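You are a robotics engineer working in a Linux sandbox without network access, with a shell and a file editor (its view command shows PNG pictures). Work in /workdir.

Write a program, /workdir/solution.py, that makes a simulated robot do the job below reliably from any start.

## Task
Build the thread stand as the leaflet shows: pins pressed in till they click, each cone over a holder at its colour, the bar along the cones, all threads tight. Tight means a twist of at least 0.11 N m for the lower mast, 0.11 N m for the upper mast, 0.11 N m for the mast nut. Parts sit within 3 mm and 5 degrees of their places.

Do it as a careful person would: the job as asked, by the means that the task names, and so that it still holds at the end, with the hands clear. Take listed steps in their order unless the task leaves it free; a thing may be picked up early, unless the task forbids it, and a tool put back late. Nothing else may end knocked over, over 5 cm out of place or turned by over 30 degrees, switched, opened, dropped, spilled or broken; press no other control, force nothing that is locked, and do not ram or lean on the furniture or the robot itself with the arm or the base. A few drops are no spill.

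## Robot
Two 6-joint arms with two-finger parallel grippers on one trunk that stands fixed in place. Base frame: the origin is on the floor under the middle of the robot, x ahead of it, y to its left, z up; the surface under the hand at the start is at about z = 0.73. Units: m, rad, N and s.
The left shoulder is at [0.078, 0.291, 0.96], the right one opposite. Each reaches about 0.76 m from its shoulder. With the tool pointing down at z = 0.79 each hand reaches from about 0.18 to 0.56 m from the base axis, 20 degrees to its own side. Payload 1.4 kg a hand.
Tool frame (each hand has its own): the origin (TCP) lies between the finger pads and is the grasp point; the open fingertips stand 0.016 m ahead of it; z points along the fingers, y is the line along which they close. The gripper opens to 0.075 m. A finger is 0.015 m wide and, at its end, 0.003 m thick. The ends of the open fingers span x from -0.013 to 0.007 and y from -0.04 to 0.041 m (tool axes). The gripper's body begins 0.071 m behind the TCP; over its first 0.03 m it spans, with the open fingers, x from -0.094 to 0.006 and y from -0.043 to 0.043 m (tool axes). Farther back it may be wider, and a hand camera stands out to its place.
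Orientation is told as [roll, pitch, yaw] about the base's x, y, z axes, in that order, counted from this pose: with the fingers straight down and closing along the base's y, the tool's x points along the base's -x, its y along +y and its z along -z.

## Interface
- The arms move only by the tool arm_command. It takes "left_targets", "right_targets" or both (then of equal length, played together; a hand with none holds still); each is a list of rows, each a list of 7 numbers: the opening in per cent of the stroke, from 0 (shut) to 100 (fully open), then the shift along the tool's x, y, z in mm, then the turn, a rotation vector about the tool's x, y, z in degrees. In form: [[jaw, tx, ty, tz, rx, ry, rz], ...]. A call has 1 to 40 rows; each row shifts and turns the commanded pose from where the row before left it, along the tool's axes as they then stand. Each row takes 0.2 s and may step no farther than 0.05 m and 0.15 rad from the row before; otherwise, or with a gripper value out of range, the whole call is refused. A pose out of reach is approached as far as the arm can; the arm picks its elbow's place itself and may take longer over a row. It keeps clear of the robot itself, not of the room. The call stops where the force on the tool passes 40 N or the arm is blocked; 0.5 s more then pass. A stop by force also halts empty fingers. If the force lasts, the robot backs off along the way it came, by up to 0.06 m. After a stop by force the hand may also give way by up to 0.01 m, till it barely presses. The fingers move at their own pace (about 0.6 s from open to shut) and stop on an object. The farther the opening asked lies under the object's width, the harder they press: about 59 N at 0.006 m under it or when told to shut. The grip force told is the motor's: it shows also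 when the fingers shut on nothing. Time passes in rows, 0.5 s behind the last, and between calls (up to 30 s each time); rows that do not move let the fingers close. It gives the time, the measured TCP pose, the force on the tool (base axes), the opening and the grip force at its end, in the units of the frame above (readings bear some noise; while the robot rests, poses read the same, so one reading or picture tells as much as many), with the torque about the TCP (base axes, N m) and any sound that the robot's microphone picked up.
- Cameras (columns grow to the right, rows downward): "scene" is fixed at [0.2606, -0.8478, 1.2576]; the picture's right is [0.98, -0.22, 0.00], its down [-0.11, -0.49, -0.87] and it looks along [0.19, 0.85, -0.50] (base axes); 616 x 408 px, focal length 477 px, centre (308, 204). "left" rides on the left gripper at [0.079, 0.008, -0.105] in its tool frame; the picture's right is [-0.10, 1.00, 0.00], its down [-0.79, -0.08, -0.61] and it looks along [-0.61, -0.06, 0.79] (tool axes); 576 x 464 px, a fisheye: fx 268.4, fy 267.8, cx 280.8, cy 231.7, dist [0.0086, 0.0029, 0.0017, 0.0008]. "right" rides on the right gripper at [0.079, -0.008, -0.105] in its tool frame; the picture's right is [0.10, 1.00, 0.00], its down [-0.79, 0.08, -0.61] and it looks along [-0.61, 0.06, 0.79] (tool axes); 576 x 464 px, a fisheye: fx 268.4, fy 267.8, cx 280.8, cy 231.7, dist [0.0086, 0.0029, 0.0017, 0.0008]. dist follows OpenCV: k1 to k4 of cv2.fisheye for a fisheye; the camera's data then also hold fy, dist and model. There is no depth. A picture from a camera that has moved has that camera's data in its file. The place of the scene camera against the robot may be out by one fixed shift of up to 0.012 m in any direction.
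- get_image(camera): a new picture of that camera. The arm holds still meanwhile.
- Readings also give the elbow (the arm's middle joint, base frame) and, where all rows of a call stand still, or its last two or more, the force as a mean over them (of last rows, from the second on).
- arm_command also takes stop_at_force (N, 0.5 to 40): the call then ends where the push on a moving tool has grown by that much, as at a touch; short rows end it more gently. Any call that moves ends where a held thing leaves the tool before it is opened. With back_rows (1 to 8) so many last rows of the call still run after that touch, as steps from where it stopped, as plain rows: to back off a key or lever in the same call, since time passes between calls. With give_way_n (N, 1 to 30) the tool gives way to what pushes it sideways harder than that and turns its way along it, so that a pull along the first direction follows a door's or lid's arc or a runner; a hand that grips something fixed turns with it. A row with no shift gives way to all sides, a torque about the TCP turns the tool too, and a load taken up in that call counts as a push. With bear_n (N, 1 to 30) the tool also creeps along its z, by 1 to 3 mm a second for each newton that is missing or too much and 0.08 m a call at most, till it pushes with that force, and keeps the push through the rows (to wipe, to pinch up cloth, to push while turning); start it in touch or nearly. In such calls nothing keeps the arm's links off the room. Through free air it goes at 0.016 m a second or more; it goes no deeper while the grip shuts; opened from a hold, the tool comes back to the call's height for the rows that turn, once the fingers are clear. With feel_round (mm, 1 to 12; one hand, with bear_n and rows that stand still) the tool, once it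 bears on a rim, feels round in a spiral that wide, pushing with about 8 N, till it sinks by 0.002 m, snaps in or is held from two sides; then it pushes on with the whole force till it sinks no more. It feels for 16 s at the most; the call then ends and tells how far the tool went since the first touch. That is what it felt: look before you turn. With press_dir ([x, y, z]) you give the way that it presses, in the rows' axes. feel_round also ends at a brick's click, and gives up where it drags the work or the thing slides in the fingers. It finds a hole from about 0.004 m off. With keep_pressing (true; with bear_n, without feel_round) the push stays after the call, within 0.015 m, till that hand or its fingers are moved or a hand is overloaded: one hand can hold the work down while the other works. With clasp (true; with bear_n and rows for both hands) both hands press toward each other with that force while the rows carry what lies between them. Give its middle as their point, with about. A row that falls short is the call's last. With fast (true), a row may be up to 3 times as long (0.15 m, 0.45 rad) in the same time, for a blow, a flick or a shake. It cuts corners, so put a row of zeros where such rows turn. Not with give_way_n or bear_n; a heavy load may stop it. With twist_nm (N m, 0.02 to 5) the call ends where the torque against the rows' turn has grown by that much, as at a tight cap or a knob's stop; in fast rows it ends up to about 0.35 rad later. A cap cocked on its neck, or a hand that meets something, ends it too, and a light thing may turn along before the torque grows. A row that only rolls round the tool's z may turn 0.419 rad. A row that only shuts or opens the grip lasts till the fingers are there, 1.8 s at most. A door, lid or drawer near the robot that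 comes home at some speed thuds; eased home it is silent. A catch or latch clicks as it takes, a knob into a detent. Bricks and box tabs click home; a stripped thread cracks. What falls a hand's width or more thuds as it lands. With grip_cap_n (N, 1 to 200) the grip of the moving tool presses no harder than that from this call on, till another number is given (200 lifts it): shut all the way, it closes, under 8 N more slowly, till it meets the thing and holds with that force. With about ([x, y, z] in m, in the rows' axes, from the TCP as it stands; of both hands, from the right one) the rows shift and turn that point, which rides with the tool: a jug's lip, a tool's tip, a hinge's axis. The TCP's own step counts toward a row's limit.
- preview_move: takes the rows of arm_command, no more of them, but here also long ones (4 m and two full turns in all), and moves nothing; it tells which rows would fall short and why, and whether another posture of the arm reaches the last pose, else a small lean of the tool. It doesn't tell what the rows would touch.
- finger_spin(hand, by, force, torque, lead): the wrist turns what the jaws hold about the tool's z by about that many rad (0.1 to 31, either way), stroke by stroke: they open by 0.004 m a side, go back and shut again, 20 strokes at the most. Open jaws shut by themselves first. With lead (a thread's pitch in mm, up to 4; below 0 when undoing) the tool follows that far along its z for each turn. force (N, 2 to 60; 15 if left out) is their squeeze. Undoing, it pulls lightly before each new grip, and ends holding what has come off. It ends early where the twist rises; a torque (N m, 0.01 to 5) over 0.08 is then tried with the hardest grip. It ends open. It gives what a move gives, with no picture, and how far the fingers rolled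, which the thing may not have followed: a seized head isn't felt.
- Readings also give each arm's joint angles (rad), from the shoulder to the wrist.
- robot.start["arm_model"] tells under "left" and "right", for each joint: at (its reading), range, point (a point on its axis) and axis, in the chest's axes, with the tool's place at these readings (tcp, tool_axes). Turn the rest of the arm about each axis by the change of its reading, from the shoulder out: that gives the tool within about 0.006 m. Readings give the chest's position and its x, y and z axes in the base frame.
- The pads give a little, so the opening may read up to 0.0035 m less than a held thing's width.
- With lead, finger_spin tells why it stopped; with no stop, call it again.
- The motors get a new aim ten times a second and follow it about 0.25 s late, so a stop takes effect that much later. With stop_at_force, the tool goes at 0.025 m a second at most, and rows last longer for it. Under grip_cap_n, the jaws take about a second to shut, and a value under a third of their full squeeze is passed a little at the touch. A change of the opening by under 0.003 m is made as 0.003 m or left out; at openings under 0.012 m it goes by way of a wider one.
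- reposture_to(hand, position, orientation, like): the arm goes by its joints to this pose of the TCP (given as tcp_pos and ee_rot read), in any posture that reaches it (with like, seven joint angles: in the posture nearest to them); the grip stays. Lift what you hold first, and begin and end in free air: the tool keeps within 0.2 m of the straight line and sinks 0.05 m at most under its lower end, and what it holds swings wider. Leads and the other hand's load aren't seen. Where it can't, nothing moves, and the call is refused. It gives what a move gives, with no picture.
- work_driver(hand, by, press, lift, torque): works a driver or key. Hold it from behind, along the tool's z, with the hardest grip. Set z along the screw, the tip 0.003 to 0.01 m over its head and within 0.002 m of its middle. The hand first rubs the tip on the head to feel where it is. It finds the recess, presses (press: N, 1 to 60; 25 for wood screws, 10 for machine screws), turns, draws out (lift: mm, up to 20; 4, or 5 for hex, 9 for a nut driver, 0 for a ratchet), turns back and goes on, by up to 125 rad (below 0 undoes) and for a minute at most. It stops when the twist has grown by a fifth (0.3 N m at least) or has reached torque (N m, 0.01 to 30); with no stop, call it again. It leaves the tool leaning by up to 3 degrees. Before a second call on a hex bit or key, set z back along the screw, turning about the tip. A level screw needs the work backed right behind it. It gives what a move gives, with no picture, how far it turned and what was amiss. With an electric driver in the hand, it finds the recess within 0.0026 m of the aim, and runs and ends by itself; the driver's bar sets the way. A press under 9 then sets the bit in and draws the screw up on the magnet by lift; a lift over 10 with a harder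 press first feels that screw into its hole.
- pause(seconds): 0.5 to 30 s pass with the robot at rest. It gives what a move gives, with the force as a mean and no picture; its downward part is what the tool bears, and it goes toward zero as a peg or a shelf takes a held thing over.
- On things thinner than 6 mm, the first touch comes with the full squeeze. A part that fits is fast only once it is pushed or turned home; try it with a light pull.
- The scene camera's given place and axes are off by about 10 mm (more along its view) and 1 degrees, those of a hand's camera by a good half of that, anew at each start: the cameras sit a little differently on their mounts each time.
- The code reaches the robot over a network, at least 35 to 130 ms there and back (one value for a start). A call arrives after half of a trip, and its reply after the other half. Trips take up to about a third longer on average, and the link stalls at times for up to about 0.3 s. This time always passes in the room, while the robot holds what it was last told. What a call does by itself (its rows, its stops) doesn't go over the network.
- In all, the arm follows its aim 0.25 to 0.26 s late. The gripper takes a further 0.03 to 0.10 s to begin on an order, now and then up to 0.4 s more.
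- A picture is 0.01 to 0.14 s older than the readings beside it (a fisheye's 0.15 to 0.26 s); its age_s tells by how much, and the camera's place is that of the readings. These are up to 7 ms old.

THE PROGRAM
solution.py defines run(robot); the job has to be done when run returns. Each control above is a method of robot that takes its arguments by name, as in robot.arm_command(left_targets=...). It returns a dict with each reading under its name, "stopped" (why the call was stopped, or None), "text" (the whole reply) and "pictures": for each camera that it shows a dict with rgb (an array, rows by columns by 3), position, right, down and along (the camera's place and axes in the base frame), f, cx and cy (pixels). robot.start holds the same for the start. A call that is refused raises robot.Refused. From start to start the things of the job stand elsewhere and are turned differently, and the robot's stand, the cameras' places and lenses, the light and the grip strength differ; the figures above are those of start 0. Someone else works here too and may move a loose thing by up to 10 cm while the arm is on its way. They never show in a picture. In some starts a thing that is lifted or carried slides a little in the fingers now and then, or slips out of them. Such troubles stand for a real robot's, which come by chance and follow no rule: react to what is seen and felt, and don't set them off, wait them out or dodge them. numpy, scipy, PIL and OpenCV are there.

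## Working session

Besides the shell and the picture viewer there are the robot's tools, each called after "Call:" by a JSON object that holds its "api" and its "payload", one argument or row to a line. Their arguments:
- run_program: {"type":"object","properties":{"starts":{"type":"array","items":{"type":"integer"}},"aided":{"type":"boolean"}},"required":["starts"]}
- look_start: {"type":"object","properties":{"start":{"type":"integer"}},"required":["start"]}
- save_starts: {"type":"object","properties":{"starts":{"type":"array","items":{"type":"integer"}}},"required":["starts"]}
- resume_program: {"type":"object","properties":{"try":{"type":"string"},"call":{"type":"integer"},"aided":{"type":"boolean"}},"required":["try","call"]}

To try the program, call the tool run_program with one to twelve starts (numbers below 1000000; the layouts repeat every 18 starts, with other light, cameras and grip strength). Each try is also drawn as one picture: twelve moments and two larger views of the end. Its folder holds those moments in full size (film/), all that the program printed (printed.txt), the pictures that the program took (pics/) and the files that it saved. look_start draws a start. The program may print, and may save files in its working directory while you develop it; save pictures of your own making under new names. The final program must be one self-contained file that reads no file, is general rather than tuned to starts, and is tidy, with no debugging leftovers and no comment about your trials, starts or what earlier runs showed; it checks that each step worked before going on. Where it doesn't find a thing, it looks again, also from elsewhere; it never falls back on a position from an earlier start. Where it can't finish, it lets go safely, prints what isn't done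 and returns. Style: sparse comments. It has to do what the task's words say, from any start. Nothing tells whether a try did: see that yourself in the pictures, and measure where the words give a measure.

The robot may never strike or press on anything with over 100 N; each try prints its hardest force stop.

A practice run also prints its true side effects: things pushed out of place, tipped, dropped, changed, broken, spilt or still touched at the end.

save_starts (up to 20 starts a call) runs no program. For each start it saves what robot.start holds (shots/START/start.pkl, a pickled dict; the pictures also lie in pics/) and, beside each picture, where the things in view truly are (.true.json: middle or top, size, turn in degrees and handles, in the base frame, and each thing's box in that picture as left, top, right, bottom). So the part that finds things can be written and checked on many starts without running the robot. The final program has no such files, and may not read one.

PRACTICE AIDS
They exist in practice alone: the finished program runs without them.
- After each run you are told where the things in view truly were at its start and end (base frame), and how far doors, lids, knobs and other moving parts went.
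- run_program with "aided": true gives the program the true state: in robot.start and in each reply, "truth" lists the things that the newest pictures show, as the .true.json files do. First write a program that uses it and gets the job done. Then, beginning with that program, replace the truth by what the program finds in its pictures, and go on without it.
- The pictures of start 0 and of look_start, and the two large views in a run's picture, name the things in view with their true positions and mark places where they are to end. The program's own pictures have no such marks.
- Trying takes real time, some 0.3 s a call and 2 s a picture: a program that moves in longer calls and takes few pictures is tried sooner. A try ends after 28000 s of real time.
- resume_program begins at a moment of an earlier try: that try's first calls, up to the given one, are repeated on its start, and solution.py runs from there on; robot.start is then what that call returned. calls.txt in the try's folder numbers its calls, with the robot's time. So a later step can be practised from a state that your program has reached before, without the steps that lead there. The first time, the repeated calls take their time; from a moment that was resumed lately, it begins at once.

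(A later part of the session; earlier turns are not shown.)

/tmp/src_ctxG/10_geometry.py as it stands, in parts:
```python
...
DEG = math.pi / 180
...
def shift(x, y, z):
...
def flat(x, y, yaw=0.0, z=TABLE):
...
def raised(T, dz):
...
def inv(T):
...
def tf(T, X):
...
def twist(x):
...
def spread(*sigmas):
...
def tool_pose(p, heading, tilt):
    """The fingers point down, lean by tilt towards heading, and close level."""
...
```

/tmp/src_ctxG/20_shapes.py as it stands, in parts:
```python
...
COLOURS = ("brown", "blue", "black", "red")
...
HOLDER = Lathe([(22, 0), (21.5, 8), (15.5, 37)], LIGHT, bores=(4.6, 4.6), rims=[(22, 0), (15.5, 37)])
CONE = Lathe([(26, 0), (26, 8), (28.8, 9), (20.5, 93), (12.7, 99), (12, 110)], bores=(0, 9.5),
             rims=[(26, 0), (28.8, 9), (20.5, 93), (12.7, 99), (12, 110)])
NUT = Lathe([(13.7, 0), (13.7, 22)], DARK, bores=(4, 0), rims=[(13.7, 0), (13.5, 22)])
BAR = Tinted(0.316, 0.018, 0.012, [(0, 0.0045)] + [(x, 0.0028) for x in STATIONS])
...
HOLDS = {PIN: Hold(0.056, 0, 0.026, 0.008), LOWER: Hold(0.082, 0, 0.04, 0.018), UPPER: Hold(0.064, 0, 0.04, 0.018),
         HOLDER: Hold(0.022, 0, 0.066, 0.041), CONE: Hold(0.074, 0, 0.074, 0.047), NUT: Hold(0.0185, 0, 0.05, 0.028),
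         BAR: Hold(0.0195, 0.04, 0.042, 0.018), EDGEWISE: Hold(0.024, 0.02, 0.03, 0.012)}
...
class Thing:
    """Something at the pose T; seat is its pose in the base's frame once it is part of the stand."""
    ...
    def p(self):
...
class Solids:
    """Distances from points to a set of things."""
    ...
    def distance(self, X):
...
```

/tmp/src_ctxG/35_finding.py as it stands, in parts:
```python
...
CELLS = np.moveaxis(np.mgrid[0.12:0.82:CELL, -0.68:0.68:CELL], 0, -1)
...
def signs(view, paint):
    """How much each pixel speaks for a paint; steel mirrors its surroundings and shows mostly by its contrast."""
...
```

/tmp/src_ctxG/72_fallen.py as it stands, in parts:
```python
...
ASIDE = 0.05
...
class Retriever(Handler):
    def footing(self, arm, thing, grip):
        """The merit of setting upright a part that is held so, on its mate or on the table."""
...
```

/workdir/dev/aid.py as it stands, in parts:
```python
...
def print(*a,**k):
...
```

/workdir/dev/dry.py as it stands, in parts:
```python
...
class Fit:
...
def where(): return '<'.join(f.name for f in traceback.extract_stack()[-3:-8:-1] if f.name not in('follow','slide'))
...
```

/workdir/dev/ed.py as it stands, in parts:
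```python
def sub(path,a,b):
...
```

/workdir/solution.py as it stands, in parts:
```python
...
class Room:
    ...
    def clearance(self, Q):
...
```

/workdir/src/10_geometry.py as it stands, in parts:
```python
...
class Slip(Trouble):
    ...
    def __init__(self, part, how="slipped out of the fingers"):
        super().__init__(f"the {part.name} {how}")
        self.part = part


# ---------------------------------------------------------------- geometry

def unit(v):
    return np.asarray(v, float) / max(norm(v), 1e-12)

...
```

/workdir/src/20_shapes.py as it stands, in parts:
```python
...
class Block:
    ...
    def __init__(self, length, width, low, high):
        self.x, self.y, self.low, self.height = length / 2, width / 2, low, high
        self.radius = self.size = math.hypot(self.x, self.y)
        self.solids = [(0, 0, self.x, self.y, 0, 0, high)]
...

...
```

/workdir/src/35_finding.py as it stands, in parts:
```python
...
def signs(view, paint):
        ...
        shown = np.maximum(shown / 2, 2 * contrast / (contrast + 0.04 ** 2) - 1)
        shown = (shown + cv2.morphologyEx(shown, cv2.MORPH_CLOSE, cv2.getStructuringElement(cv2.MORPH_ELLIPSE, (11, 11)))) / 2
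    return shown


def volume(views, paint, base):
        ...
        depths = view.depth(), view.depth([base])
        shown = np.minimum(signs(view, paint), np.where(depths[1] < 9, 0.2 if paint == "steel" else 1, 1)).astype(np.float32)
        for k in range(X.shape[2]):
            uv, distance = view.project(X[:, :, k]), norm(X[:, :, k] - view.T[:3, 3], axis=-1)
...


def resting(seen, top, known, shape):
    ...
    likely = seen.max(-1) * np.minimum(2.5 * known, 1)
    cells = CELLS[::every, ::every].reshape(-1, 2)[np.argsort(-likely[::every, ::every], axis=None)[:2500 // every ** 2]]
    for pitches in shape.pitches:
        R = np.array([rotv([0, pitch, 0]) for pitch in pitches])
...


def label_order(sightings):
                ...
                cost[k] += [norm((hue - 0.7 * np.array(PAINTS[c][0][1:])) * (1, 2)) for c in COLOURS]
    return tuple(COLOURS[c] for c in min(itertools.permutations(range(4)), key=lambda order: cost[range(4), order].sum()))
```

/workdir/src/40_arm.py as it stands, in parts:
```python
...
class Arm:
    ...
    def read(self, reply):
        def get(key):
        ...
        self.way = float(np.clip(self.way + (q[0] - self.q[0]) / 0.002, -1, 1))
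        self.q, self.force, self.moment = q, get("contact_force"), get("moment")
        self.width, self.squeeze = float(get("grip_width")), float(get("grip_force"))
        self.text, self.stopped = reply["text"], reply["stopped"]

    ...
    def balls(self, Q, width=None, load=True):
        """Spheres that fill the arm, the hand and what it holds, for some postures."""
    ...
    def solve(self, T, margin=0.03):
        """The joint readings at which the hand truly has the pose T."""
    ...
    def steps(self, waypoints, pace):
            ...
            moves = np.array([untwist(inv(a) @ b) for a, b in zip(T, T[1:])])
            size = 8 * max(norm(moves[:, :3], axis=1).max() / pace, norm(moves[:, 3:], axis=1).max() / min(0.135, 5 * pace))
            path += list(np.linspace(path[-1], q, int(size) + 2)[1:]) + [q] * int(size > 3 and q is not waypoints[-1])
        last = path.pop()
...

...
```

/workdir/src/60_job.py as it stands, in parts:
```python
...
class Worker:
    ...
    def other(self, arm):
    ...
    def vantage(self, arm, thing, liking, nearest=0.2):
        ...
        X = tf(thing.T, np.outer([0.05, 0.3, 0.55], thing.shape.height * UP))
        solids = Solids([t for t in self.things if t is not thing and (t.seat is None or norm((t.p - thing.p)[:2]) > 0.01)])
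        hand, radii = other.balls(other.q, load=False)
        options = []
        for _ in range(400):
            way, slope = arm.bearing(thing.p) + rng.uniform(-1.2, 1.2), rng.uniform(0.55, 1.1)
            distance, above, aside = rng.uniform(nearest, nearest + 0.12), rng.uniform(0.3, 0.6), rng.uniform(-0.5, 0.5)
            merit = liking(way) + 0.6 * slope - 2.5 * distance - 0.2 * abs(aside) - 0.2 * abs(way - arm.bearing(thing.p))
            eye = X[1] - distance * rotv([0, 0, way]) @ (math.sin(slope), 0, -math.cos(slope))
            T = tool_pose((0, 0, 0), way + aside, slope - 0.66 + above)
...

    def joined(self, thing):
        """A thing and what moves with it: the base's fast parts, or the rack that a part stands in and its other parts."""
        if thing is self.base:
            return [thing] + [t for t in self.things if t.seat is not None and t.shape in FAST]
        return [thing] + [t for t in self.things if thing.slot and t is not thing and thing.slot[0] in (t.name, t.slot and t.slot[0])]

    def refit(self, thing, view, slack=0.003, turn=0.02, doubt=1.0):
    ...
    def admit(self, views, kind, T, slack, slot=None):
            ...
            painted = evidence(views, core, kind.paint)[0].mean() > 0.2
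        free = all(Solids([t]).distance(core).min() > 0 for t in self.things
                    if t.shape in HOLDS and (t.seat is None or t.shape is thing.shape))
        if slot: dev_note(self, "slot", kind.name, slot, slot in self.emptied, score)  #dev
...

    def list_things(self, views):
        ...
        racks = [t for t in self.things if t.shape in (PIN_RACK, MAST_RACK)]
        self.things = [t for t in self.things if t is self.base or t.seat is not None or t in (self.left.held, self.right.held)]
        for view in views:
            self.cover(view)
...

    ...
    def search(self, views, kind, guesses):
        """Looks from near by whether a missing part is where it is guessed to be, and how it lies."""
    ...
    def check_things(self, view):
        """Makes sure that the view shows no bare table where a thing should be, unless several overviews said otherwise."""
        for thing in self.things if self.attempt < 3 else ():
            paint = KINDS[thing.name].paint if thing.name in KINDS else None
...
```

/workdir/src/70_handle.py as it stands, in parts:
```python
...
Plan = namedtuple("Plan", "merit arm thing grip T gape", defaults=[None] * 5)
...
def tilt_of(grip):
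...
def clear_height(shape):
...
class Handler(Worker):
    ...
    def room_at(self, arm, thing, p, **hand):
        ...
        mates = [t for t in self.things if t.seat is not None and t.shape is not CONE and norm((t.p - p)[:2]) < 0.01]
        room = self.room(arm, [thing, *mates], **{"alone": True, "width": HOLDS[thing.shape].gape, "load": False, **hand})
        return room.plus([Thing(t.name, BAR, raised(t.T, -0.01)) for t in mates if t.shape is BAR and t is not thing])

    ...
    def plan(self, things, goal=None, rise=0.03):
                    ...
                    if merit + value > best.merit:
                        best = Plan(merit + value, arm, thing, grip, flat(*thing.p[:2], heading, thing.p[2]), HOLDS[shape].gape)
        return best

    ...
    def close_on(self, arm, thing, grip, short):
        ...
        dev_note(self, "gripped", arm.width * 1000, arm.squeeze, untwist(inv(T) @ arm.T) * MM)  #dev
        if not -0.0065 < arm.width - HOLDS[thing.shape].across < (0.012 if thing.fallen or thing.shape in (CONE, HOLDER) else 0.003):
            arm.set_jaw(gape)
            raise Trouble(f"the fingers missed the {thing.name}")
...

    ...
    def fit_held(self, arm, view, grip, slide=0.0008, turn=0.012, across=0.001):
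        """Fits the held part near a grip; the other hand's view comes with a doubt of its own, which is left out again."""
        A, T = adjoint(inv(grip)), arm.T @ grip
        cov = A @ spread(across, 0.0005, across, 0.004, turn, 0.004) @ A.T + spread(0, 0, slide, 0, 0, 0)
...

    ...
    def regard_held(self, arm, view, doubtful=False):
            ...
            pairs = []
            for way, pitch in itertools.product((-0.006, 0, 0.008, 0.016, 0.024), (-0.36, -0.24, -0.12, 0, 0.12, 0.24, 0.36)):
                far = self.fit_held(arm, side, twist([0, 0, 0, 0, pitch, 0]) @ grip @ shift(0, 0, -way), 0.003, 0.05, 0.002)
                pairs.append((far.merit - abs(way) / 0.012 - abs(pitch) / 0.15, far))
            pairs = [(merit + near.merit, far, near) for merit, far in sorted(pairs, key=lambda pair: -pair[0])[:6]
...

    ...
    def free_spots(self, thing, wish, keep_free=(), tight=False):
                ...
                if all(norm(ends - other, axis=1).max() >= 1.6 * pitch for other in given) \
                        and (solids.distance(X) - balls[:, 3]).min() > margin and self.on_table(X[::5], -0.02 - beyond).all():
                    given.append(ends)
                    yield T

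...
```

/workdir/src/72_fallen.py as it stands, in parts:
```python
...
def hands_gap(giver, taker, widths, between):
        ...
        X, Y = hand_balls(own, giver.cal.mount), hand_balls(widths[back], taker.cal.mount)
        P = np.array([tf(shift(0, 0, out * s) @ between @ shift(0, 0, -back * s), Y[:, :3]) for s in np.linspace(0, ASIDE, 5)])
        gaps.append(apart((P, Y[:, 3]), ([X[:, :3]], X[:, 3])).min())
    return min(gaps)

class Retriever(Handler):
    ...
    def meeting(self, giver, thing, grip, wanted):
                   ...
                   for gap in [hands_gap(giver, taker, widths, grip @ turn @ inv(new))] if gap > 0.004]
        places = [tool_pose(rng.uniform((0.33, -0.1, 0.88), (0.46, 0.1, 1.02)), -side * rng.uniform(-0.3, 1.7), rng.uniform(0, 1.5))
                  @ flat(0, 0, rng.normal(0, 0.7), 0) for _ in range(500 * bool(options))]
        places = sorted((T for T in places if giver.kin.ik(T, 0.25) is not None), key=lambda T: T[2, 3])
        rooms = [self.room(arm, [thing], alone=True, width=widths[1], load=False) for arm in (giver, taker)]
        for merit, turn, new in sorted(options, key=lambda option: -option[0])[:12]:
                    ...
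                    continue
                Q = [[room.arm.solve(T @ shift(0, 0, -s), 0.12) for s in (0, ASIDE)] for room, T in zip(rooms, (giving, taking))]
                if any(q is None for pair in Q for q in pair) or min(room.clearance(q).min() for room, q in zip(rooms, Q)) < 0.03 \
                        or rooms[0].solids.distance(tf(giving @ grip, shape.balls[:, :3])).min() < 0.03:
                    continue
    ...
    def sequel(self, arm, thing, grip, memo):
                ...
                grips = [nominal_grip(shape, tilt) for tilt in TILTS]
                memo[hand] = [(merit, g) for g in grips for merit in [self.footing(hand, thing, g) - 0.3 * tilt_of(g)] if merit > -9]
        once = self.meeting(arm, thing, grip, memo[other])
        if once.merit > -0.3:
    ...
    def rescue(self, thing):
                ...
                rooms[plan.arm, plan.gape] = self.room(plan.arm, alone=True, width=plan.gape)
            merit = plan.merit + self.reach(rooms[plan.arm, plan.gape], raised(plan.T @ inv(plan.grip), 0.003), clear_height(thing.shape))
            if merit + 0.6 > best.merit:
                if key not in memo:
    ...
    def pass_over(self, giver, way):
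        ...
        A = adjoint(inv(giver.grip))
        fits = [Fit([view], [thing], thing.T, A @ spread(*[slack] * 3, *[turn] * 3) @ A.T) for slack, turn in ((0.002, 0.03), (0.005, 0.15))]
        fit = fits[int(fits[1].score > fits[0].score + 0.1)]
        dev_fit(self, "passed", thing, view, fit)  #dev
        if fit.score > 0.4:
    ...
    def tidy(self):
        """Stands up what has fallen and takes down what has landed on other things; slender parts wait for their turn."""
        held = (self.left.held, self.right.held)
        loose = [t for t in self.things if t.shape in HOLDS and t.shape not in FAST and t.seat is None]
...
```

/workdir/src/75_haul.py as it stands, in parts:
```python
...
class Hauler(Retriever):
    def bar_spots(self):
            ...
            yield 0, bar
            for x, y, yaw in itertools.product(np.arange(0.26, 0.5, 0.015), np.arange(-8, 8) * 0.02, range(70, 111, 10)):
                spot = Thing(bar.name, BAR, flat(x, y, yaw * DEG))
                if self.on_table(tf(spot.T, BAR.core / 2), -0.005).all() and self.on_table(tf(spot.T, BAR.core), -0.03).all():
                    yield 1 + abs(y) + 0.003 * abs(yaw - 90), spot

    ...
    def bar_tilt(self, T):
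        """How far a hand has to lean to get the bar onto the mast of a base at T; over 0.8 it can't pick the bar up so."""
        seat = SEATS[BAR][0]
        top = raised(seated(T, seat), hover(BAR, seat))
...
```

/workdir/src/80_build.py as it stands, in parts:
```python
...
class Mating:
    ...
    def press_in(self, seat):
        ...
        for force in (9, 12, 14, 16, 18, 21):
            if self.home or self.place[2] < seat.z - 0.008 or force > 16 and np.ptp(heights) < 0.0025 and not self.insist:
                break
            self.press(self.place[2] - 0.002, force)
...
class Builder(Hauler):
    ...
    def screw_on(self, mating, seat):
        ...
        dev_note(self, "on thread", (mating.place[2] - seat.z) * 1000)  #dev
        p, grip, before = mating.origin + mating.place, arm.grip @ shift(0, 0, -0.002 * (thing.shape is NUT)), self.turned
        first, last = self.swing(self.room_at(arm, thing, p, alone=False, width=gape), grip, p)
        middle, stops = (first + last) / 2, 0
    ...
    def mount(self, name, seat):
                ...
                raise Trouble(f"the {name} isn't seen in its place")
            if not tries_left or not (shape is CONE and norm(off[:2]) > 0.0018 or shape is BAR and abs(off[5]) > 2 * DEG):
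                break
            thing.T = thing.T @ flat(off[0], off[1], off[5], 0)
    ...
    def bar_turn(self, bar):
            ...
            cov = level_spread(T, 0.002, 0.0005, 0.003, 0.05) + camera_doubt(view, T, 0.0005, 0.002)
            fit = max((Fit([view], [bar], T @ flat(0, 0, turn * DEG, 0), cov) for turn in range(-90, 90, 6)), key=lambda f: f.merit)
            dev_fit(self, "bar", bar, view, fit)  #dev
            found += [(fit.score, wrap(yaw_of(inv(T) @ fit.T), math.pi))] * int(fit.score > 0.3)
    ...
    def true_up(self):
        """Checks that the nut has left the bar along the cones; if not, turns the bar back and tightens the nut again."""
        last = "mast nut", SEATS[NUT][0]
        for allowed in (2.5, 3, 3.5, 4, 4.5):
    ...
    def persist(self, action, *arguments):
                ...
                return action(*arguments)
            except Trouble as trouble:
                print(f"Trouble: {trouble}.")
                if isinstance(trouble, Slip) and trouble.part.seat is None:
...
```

```bash
cd /workdir && cp -r src /tmp/src_ctxH && cat > /tmp/tidy.py <<'EOF'
exec(open('/workdir/dev/ed.py').read())
F='src/35_finding.py'
sub(F,'''        shown = (shown + cv2.morphologyEx(shown, cv2.MORPH_CLOSE, cv2.getStructuringElement(cv2.MORPH_ELLIPSE, (11, 11)))) / 2
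''','''        disc = cv2.getStructuringElement(cv2.MORPH_ELLIPSE, (11, 11))
        shown = (shown + cv2.morphologyEx(shown, cv2.MORPH_CLOSE, disc)) / 2
''')
sub(F,'''        shown = np.minimum(signs(view, paint), np.where(depths[1] < 9, 0.2 if paint == "steel" else 1, 1)).astype(np.float32)
''','''        shown = np.float32(np.minimum(signs(view, paint), np.where(depths[1] < 9, 0.2 if paint == "steel" else 1, 1)))
''')
sub(F,'''    cells = CELLS[::every, ::every].reshape(-1, 2)[np.argsort(-likely[::every, ::every], axis=None)[:2500 // every ** 2]]
''','''    order = np.argsort(-likely[::every, ::every], axis=None)
    cells = CELLS[::every, ::every].reshape(-1, 2)[order[:2500 // every ** 2]]
''')
sub(F,'''    return tuple(COLOURS[c] for c in min(itertools.permutations(range(4)), key=lambda order: cost[range(4), order].sum()))
''','''    best = min(itertools.permutations(range(4)), key=lambda order: cost[range(4), order].sum())
    return tuple(COLOURS[c] for c in best)
''')
F='src/40_arm.py'
sub(F,'''            size = 8 * max(norm(moves[:, :3], axis=1).max() / pace, norm(moves[:, 3:], axis=1).max() / min(0.135, 5 * pace))
''','''            way, turn = norm(moves[:, :3], axis=1).max(), norm(moves[:, 3:], axis=1).max()
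            size = 8 * max(way / pace, turn / min(0.135, 5 * pace))
''')
sub(F,'''        self.q, self.force, self.moment = q, get("contact_force"), get("moment")
        self.width, self.squeeze = float(get("grip_width")), float(get("grip_force"))
''','''        self.q, self.width = q, float(get("grip_width"))
        self.force, self.moment, self.squeeze = get("contact_force"), get("moment"), float(get("grip_force"))  #dev
''')
F='src/20_shapes.py'
sub(F,'''        self.x, self.y, self.low, self.height = length / 2, width / 2, low, high
''','''        self.x, self.y, self.height = length / 2, width / 2, high
''')
F='src/60_job.py'
sub(F,'''        solids = Solids([t for t in self.things if t is not thing and (t.seat is None or norm((t.p - thing.p)[:2]) > 0.01)])
        hand, radii = other.balls(other.q, load=False)
        options = []
''','''        solids = Solids([t for t in self.things
                         if t is not thing and (t.seat is None or norm((t.p - thing.p)[:2]) > 0.01)])
        hand, radii = other.balls(other.q, load=False)
        options, bearing = [], arm.bearing(thing.p)
''')
sub(F,'''            way, slope = arm.bearing(thing.p) + rng.uniform(-1.2, 1.2), rng.uniform(0.55, 1.1)
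''','''            way, slope = bearing + rng.uniform(-1.2, 1.2), rng.uniform(0.55, 1.1)
''')
sub(F,'''0.2 * abs(way - arm.bearing(thing.p))
''','''0.2 * abs(way - bearing)
''')
sub(F,'''        """A thing and what moves with it: the base's fast parts, or the rack that a part stands in and its other parts."""
''','''        """A thing and what moves with it: the base's fast parts, or a part's rack and the other parts in that."""
''')
sub(F,'''        return [thing] + [t for t in self.things if thing.slot and t is not thing and thing.slot[0] in (t.name, t.slot and t.slot[0])]
''','''        return [thing] + [t for t in self.things
                          if thing.slot and t is not thing and thing.slot[0] in (t.name, t.slot and t.slot[0])]
''')
sub(F,'''        self.things = [t for t in self.things if t is self.base or t.seat is not None or t in (self.left.held, self.right.held)]
''','''        self.things = [t for t in self.things if t.seat is not None or t in (self.base, self.left.held, self.right.held)]
''')
sub(F,'''        """Makes sure that the view shows no bare table where a thing should be, unless several overviews said otherwise."""
''','''        """Makes sure that the view shows no bare table where a thing should be; repeated overviews overrule it."""
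''')
sub(F,'''        free = all(Solids([t]).distance(core).min() > 0 for t in self.things
                    if t.shape''','''        free = all(Solids([t]).distance(core).min() > 0 for t in self.things
                   if t.shape''')
F='src/70_handle.py'
sub(F,'''        room = self.room(arm, [thing, *mates], **{"alone": True, "width": HOLDS[thing.shape].gape, "load": False, **hand})
''','''        hand = {"alone": True, "width": HOLDS[thing.shape].gape, "load": False, **hand}
        room = self.room(arm, [thing, *mates], **hand)
''')
sub(F,'''                        best = Plan(merit + value, arm, thing, grip, flat(*thing.p[:2], heading, thing.p[2]), HOLDS[shape].gape)
''','''                        T = flat(*thing.p[:2], heading, thing.p[2])
                        best = Plan(merit + value, arm, thing, grip, T, HOLDS[shape].gape)
''')
sub(F,'''        if not -0.0065 < arm.width - HOLDS[thing.shape].across < (0.012 if thing.fallen or thing.shape in (CONE, HOLDER) else 0.003):
''','''        excess = 0.012 if thing.fallen or thing.shape in (CONE, HOLDER) else 0.003
        if not -0.0065 < arm.width - HOLDS[thing.shape].across < excess:
''')
sub(F,'''        """Fits the held part near a grip; the other hand's view comes with a doubt of its own, which is left out again."""
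''','''        """Fits the held part near a grip; the other hand's view has a doubt of its own, which is left out again."""
''')
sub(F,'''            for way, pitch in itertools.product((-0.006, 0, 0.008, 0.016, 0.024), (-0.36, -0.24, -0.12, 0, 0.12, 0.24, 0.36)):
                far = self.fit_held(arm, side, twist([0, 0, 0, 0, pitch, 0]) @ grip @ shift(0, 0, -way), 0.003, 0.05, 0.002)
''','''            for way, pitch in itertools.product((-0.006, 0, 0.008, 0.016, 0.024), np.arange(-3, 4) * 0.12):
                guess = twist([0, 0, 0, 0, pitch, 0]) @ grip @ shift(0, 0, -way)
                far = self.fit_held(arm, side, guess, 0.003, 0.05, 0.002)
''')
sub(F,'''                        and (solids.distance(X) - balls[:, 3]).min() > margin and self.on_table(X[::5], -0.02 - beyond).all():
''','''                        and (solids.distance(X) - balls[:, 3]).min() > margin \\
                        and self.on_table(X[::5], -0.02 - beyond).all():
''')
F='src/72_fallen.py'
sub(F,'''        P = np.array([tf(shift(0, 0, out * s) @ between @ shift(0, 0, -back * s), Y[:, :3]) for s in np.linspace(0, ASIDE, 5)])
''','''        P = np.array([tf(shift(0, 0, out * s) @ between @ shift(0, 0, -back * s), Y[:, :3])
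                      for s in np.linspace(0, ASIDE, 5)])
''')
sub(F,'''        places = [tool_pose(rng.uniform((0.33, -0.1, 0.88), (0.46, 0.1, 1.02)), -side * rng.uniform(-0.3, 1.7), rng.uniform(0, 1.5))
                  @ flat(0, 0, rng.normal(0, 0.7), 0) for _ in range(500 * bool(options))]
''','''        places = [tool_pose(rng.uniform((0.33, -0.1, 0.88), (0.46, 0.1, 1.02)), -side * rng.uniform(-0.3, 1.7),
                            rng.uniform(0, 1.5)) @ flat(0, 0, rng.normal(0, 0.7), 0)
                  for _ in range(500 * bool(options))]
''')
sub(F,'''                Q = [[room.arm.solve(T @ shift(0, 0, -s), 0.12) for s in (0, ASIDE)] for room, T in zip(rooms, (giving, taking))]
                if any(q is None for pair in Q for q in pair) or min(room.clearance(q).min() for room, q in zip(rooms, Q)) < 0.03 \\
''','''                Q = [[arm.solve(T @ shift(0, 0, -s), 0.12) for s in (0, ASIDE)]
                     for arm, T in ((giver, giving), (taker, taking))]
                if any(q is None for pair in Q for q in pair) \\
                        or min(room.clearance(q).min() for room, q in zip(rooms, Q)) < 0.03 \\
''')
sub(F,'''                memo[hand] = [(merit, g) for g in grips for merit in [self.footing(hand, thing, g) - 0.3 * tilt_of(g)] if merit > -9]
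''','''                merits = [self.footing(hand, thing, g) - 0.3 * tilt_of(g) for g in grips]
                memo[hand] = [(merit, g) for merit, g in zip(merits, grips) if merit > -9]
''')
sub(F,'''            merit = plan.merit + self.reach(rooms[plan.arm, plan.gape], raised(plan.T @ inv(plan.grip), 0.003), clear_height(thing.shape))
''','''            hand = raised(plan.T @ inv(plan.grip), 0.003)
            merit = plan.merit + self.reach(rooms[plan.arm, plan.gape], hand, clear_height(thing.shape))
''')
sub(F,'''        fits = [Fit([view], [thing], thing.T, A @ spread(*[slack] * 3, *[turn] * 3) @ A.T) for slack, turn in ((0.002, 0.03), (0.005, 0.15))]
''','''        fits = [Fit([view], [thing], thing.T, A @ spread(*[slack] * 3, *[turn] * 3) @ A.T)
                for slack, turn in ((0.002, 0.03), (0.005, 0.15))]
''')
sub(F,'''        """Stands up what has fallen and takes down what has landed on other things; slender parts wait for their turn."""
''','''        """Stands up what has fallen or has landed on other things; slender parts wait for their turn."""
''')
F='src/75_haul.py'
sub(F,'''            for x, y, yaw in itertools.product(np.arange(0.26, 0.5, 0.015), np.arange(-8, 8) * 0.02, range(70, 111, 10)):
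                spot = Thing(bar.name, BAR, flat(x, y, yaw * DEG))
                if self.on_table(tf(spot.T, BAR.core / 2), -0.005).all() and self.on_table(tf(spot.T, BAR.core), -0.03).all():
''','''            places = itertools.product(np.arange(0.26, 0.5, 0.015), np.arange(-8, 8) * 0.02, range(70, 111, 10))
            for x, y, yaw in places:
                spot = Thing(bar.name, BAR, flat(x, y, yaw * DEG))
                if self.on_table(tf(spot.T, BAR.core / 2), -0.005).all() \\
                        and self.on_table(tf(spot.T, BAR.core), -0.03).all():
''')
sub(F,'''        """How far a hand has to lean to get the bar onto the mast of a base at T; over 0.8 it can't pick the bar up so."""
''','''        """How far a hand has to lean to get the bar onto the mast of a base at T; over 0.8 it can't pick it up so."""
''')
F='src/80_build.py'
sub(F,'''            if self.home or self.place[2] < seat.z - 0.008 or force > 16 and np.ptp(heights) < 0.0025 and not self.insist:
''','''            stuck = force > 16 and np.ptp(heights) < 0.0025 and not self.insist
            if self.home or stuck or self.place[2] < seat.z - 0.008:
''')
sub(F,'''        p, grip, before = mating.origin + mating.place, arm.grip @ shift(0, 0, -0.002 * (thing.shape is NUT)), self.turned
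''','''        p, before = mating.origin + mating.place, self.turned
        grip = arm.grip @ shift(0, 0, -0.002 * (thing.shape is NUT))
''')
sub(F,'''            if not tries_left or not (shape is CONE and norm(off[:2]) > 0.0018 or shape is BAR and abs(off[5]) > 2 * DEG):
''','''            askew = shape is CONE and norm(off[:2]) > 0.0018 or shape is BAR and abs(off[5]) > 2 * DEG
            if not askew or not tries_left:
''')
sub(F,'''            fit = max((Fit([view], [bar], T @ flat(0, 0, turn * DEG, 0), cov) for turn in range(-90, 90, 6)), key=lambda f: f.merit)
''','''            fits = [Fit([view], [bar], T @ flat(0, 0, turn * DEG, 0), cov) for turn in range(-90, 90, 6)]
            fit = max(fits, key=lambda f: f.merit)
''')
sub(F,'''        """Checks that the nut has left the bar along the cones; if not, turns the bar back and tightens the nut again."""
''','''        """Checks that the nut has left the bar along the cones; if not, turns it back and tightens the nut again."""
''')
# never crash
sub('src/10_geometry.py','''        self.part = part

''','''        self.part = part


# A picture that shows too little can also upset a fit or a search.
SETBACKS = (Trouble, ArithmeticError, LookupError, ValueError, cv2.error)

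''')
sub(F,'''            except Trouble as trouble:
                print(f"Trouble: {trouble}.")''','''            except SETBACKS as trouble:
                print(f"Trouble: {trouble}.")''')
sub(F,'''        except Trouble as trouble:
            print(f"The hands are not at rest''','''        except SETBACKS as trouble:
            print(f"The hands are not at rest''')
sub(F,'''        except Trouble as trouble:
            print(f"Giving up''','''        except SETBACKS as trouble:
            print(f"Giving up''')
EOF
python3 /tmp/tidy.py && cat > dev/build.py <<'EOF'
import sys,glob
parts=sorted(glob.glob('/workdir/src/*.py'))
txt='\n\n\n'.join(open(p).read().strip('\n') for p in parts).rstrip()+'\n'
if len(sys.argv)==1: txt=''.join(l for l in txt.splitlines(True) if not l.rstrip().endswith('#dev'))
for extra in sys.argv[1:]: txt+='\n\n'+open('/workdir/dev/'+extra).read()
open('/workdir/solution.py','w').write(txt); compile(txt,'solution.py','exec')
EOF
python3 dev/build.py; python3 dev/lint.py; awk 'length($0)>120 {print FNR": "$0}' solution.py; grep -n "dev_\|Proxy\|truth\|open(" solution.py; cat dev/dry2.sh; grep -n "\.low\b" -r src dev/aid.py dev/dry.py dev/pics.py
```

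```text
once ['run']
undefined set()
attr never read set()
blank runs []
headers []
1511:         self.things = [t for t in self.things if t.seat is not None or t in (self.base, self.left.held, self.right.held)]
#!/bin/bash
# dry2.sh first last level
m=$(( ($1+$2)/2 )); cd /workdir
timeout ${T:-540} python3 dev/dry.py $1 $m $3 > /tmp/d1.txt 2>&1 &
timeout ${T:-540} python3 dev/dry.py $m $2 $3 > /tmp/d2.txt 2>&1; wait; cat /tmp/d1.txt /tmp/d2.txt | sed "s/'//g; s/rows [0-9]* aside//"
```

```bash
cd /workdir && python3 - <<'EOF'
exec(open('/workdir/dev/ed.py').read())
sub('src/60_job.py','''        self.things = [t for t in self.things if t.seat is not None or t in (self.base, self.left.held, self.right.held)]
''','''        sure = (self.base, self.left.held, self.right.held)
        self.things = [t for t in self.things if t in sure or t.seat is not None]
''')
EOF
python3 dev/build.py; python3 dev/lint.py; awk 'length($0)>120 {print FNR": "$0}' solution.py; head -40 dev/dry.py; dev/dry2.sh 0 18 0
```

```text
once ['run']
undefined set()
attr never read set()
blank runs []
headers []
"""dry run of the planning: perfect arms, known things.  python3 dev/dry.py first last [level]"""
import os; os.environ['OMP_NUM_THREADS']=os.environ['OPENBLAS_NUM_THREADS']='1'
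exec(open('/workdir/dev/off.py').read())
import traceback
ALL=pickle.load(open('/workdir/dev/all.pk','rb')); VERB=os.environ.get('V')
def mk(n,T): return Thing(n,Base() if 'base' in n else KINDS[n].shape,T.copy())
def draw(things,title='',ground=None):
    im=np.full((330,520,3),255,np.uint8)
    def P(X): X=np.atleast_2d(X); return np.c_[260-X[:,1]*400,340-X[:,0]*400].astype(np.int32)
    for t in things:
        col={'red':(0,0,255),'blu':(255,0,0),'bro':(30,70,130),'bla':(0,0,0),'thr':(0,200,255),'mas':(255,0,255),'low':(0,0,0),'upp':(150,150,150)}.get(t.name[:3],(0,150,0))
        cv2.polylines(im,[cv2.convexHull(P(tf(t.T,np.vstack(t.shape.slices))))],True,col,2)
    if ground is not None: cv2.polylines(im,[P(ground[:,0])],True,(220,220,220),1)
    for y in(.3,-.3): cv2.circle(im,tuple(P([.06,y])[0]),4,(0,0,0),-1); cv2.circle(im,tuple(P([.06,y])[0]),240,(200,200,200),1)
    cv2.putText(im,title,(10,20),0,.5,(0,0,0),1); cv2.rectangle(im,(0,0),(519,329),(0,0,0)); return im
def groups(things):
    G=[[t] for t in things if t.shape not in FAST]
    for g in G: g+=[t for t in things if t.shape in FAST and t.seat is None and SLOTS[t.shape][0]==g[0].name]
    return G
def gap(g,things):
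    rest=[t for t in things if t not in g]
    return min((Solids(rest).distance(tf(t.T,t.shape.balls[:,:3]))-t.shape.balls[:,3]).min() for t in g)
def nudge(rng,g,things,far,turn,least=.012,lim=None):
    old=[t.T for t in g]
    for _ in range(50):
        a=rng.uniform(0,7); d=far*rng.uniform(.5,1); c=g[0].p
        M=shift(c[0]+d*math.cos(a),c[1]+d*math.sin(a),0)@flat(0,0,rng.uniform(-turn,turn),0)@shift(-c[0],-c[1],0)
        for t,T in zip(g,old): t.T=M@T
        if gap(g,things)>least and .2<g[0].p[0]<.72 and -.6<g[0].p[1]<.55 and (lim is None or g[0].p[1]<lim): return True
        for t,T in zip(g,old): t.T=T
def layout(seed,level):
    rng=np.random.default_rng(seed); things=[mk(*x) for x in ALL[seed%18]]
    if not any(t.shape is NUT for t in things):
        n=Thing('mast nut',NUT,np.eye(4)); things.append(n)
        while True:
            n.T=flat(rng.uniform(.28,.62),rng.uniform(-.36,.15))
            if gap([n],things)>.025: break
    if level:
        M=shift(rng.normal(0,.008*level),rng.normal(0,.015*level),0)@shift(.45,0,0)@flat(0,0,rng.normal(0,.02*level),0)@shift(-.45,0,0)
        for t in things: t.T=M@t.T
0 ok 23s  [site 0.53 0.44 bar legs 1, nut] (1.26, d cone) 
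1 ok 18s  [site 0.53 0.44 bar legs 1, cone, holder] (1.39, d cone) 
2 ok 20s  [site 0.53 0.43 bar legs 1, holder, holder] (1.33, de bar) 
3 ok 19s  [site 0.52 0.49 bar legs 1] (1.19, de bar) 
4 ok 24s  [site 0.58 0.40 bar legs 2, cone, cone, holder, holder, holder, nut, holder] (1.25, d cone) 
5 ok 35s  [site 0.53 0.49 bar legs 1, cone, holder, holder, nut, holder, cone] (0.7, holder) 
6 ok 21s  [site 0.50 0.46 bar legs 1, holder, holder] (1.18, d cone) 
7 ok 29s  [site 0.48 0.49 bar legs 1, holder, cone, cone] (0.82, holder) 
8 ok 17s  [site 0.53 0.47 bar legs 1, holder, nut] (1.44, holder) 
9 ok 27s  [site 0.48 0.49 bar legs 1, cone, holder, nut] (1.14, st nut) 
10 ok 18s  [site 0.57 0.41 bar legs 1, cone, cone, holder] (1.05, st nut) 
11 ok 26s  [site 0.53 0.45 bar legs 1, cone, holder, holder, nut, holder] (1.19, d cone) 
12 ok 19s  [site 0.49 0.49 legs 0, cone] (1.35, de bar) 
13 ok 21s  [site 0.54 0.43 bar legs 1, holder, holder, nut, holder] (1.34, de bar) 
14 ok 20s  [site 0.55 0.45 bar legs 1, cone, holder, holder, nut] (1.22, d cone) 
15 ok 23s  [site 0.49 0.52 bar legs 1, holder, nut] (1.01, holder) 
16 ok 23s  [site 0.49 0.49 bar legs 1] (1.24, de bar) 
17 ok 20s  [site 0.54 0.44 bar legs 2, cone, cone, holder, holder, nut, holder] (1.35, de bar) 
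```

```bash
cd /workdir && cp solution.py /tmp/final_v2.py && md5sum solution.py
```

```text
8c65cc47007533d69291e8f4467d3d95  solution.py
```

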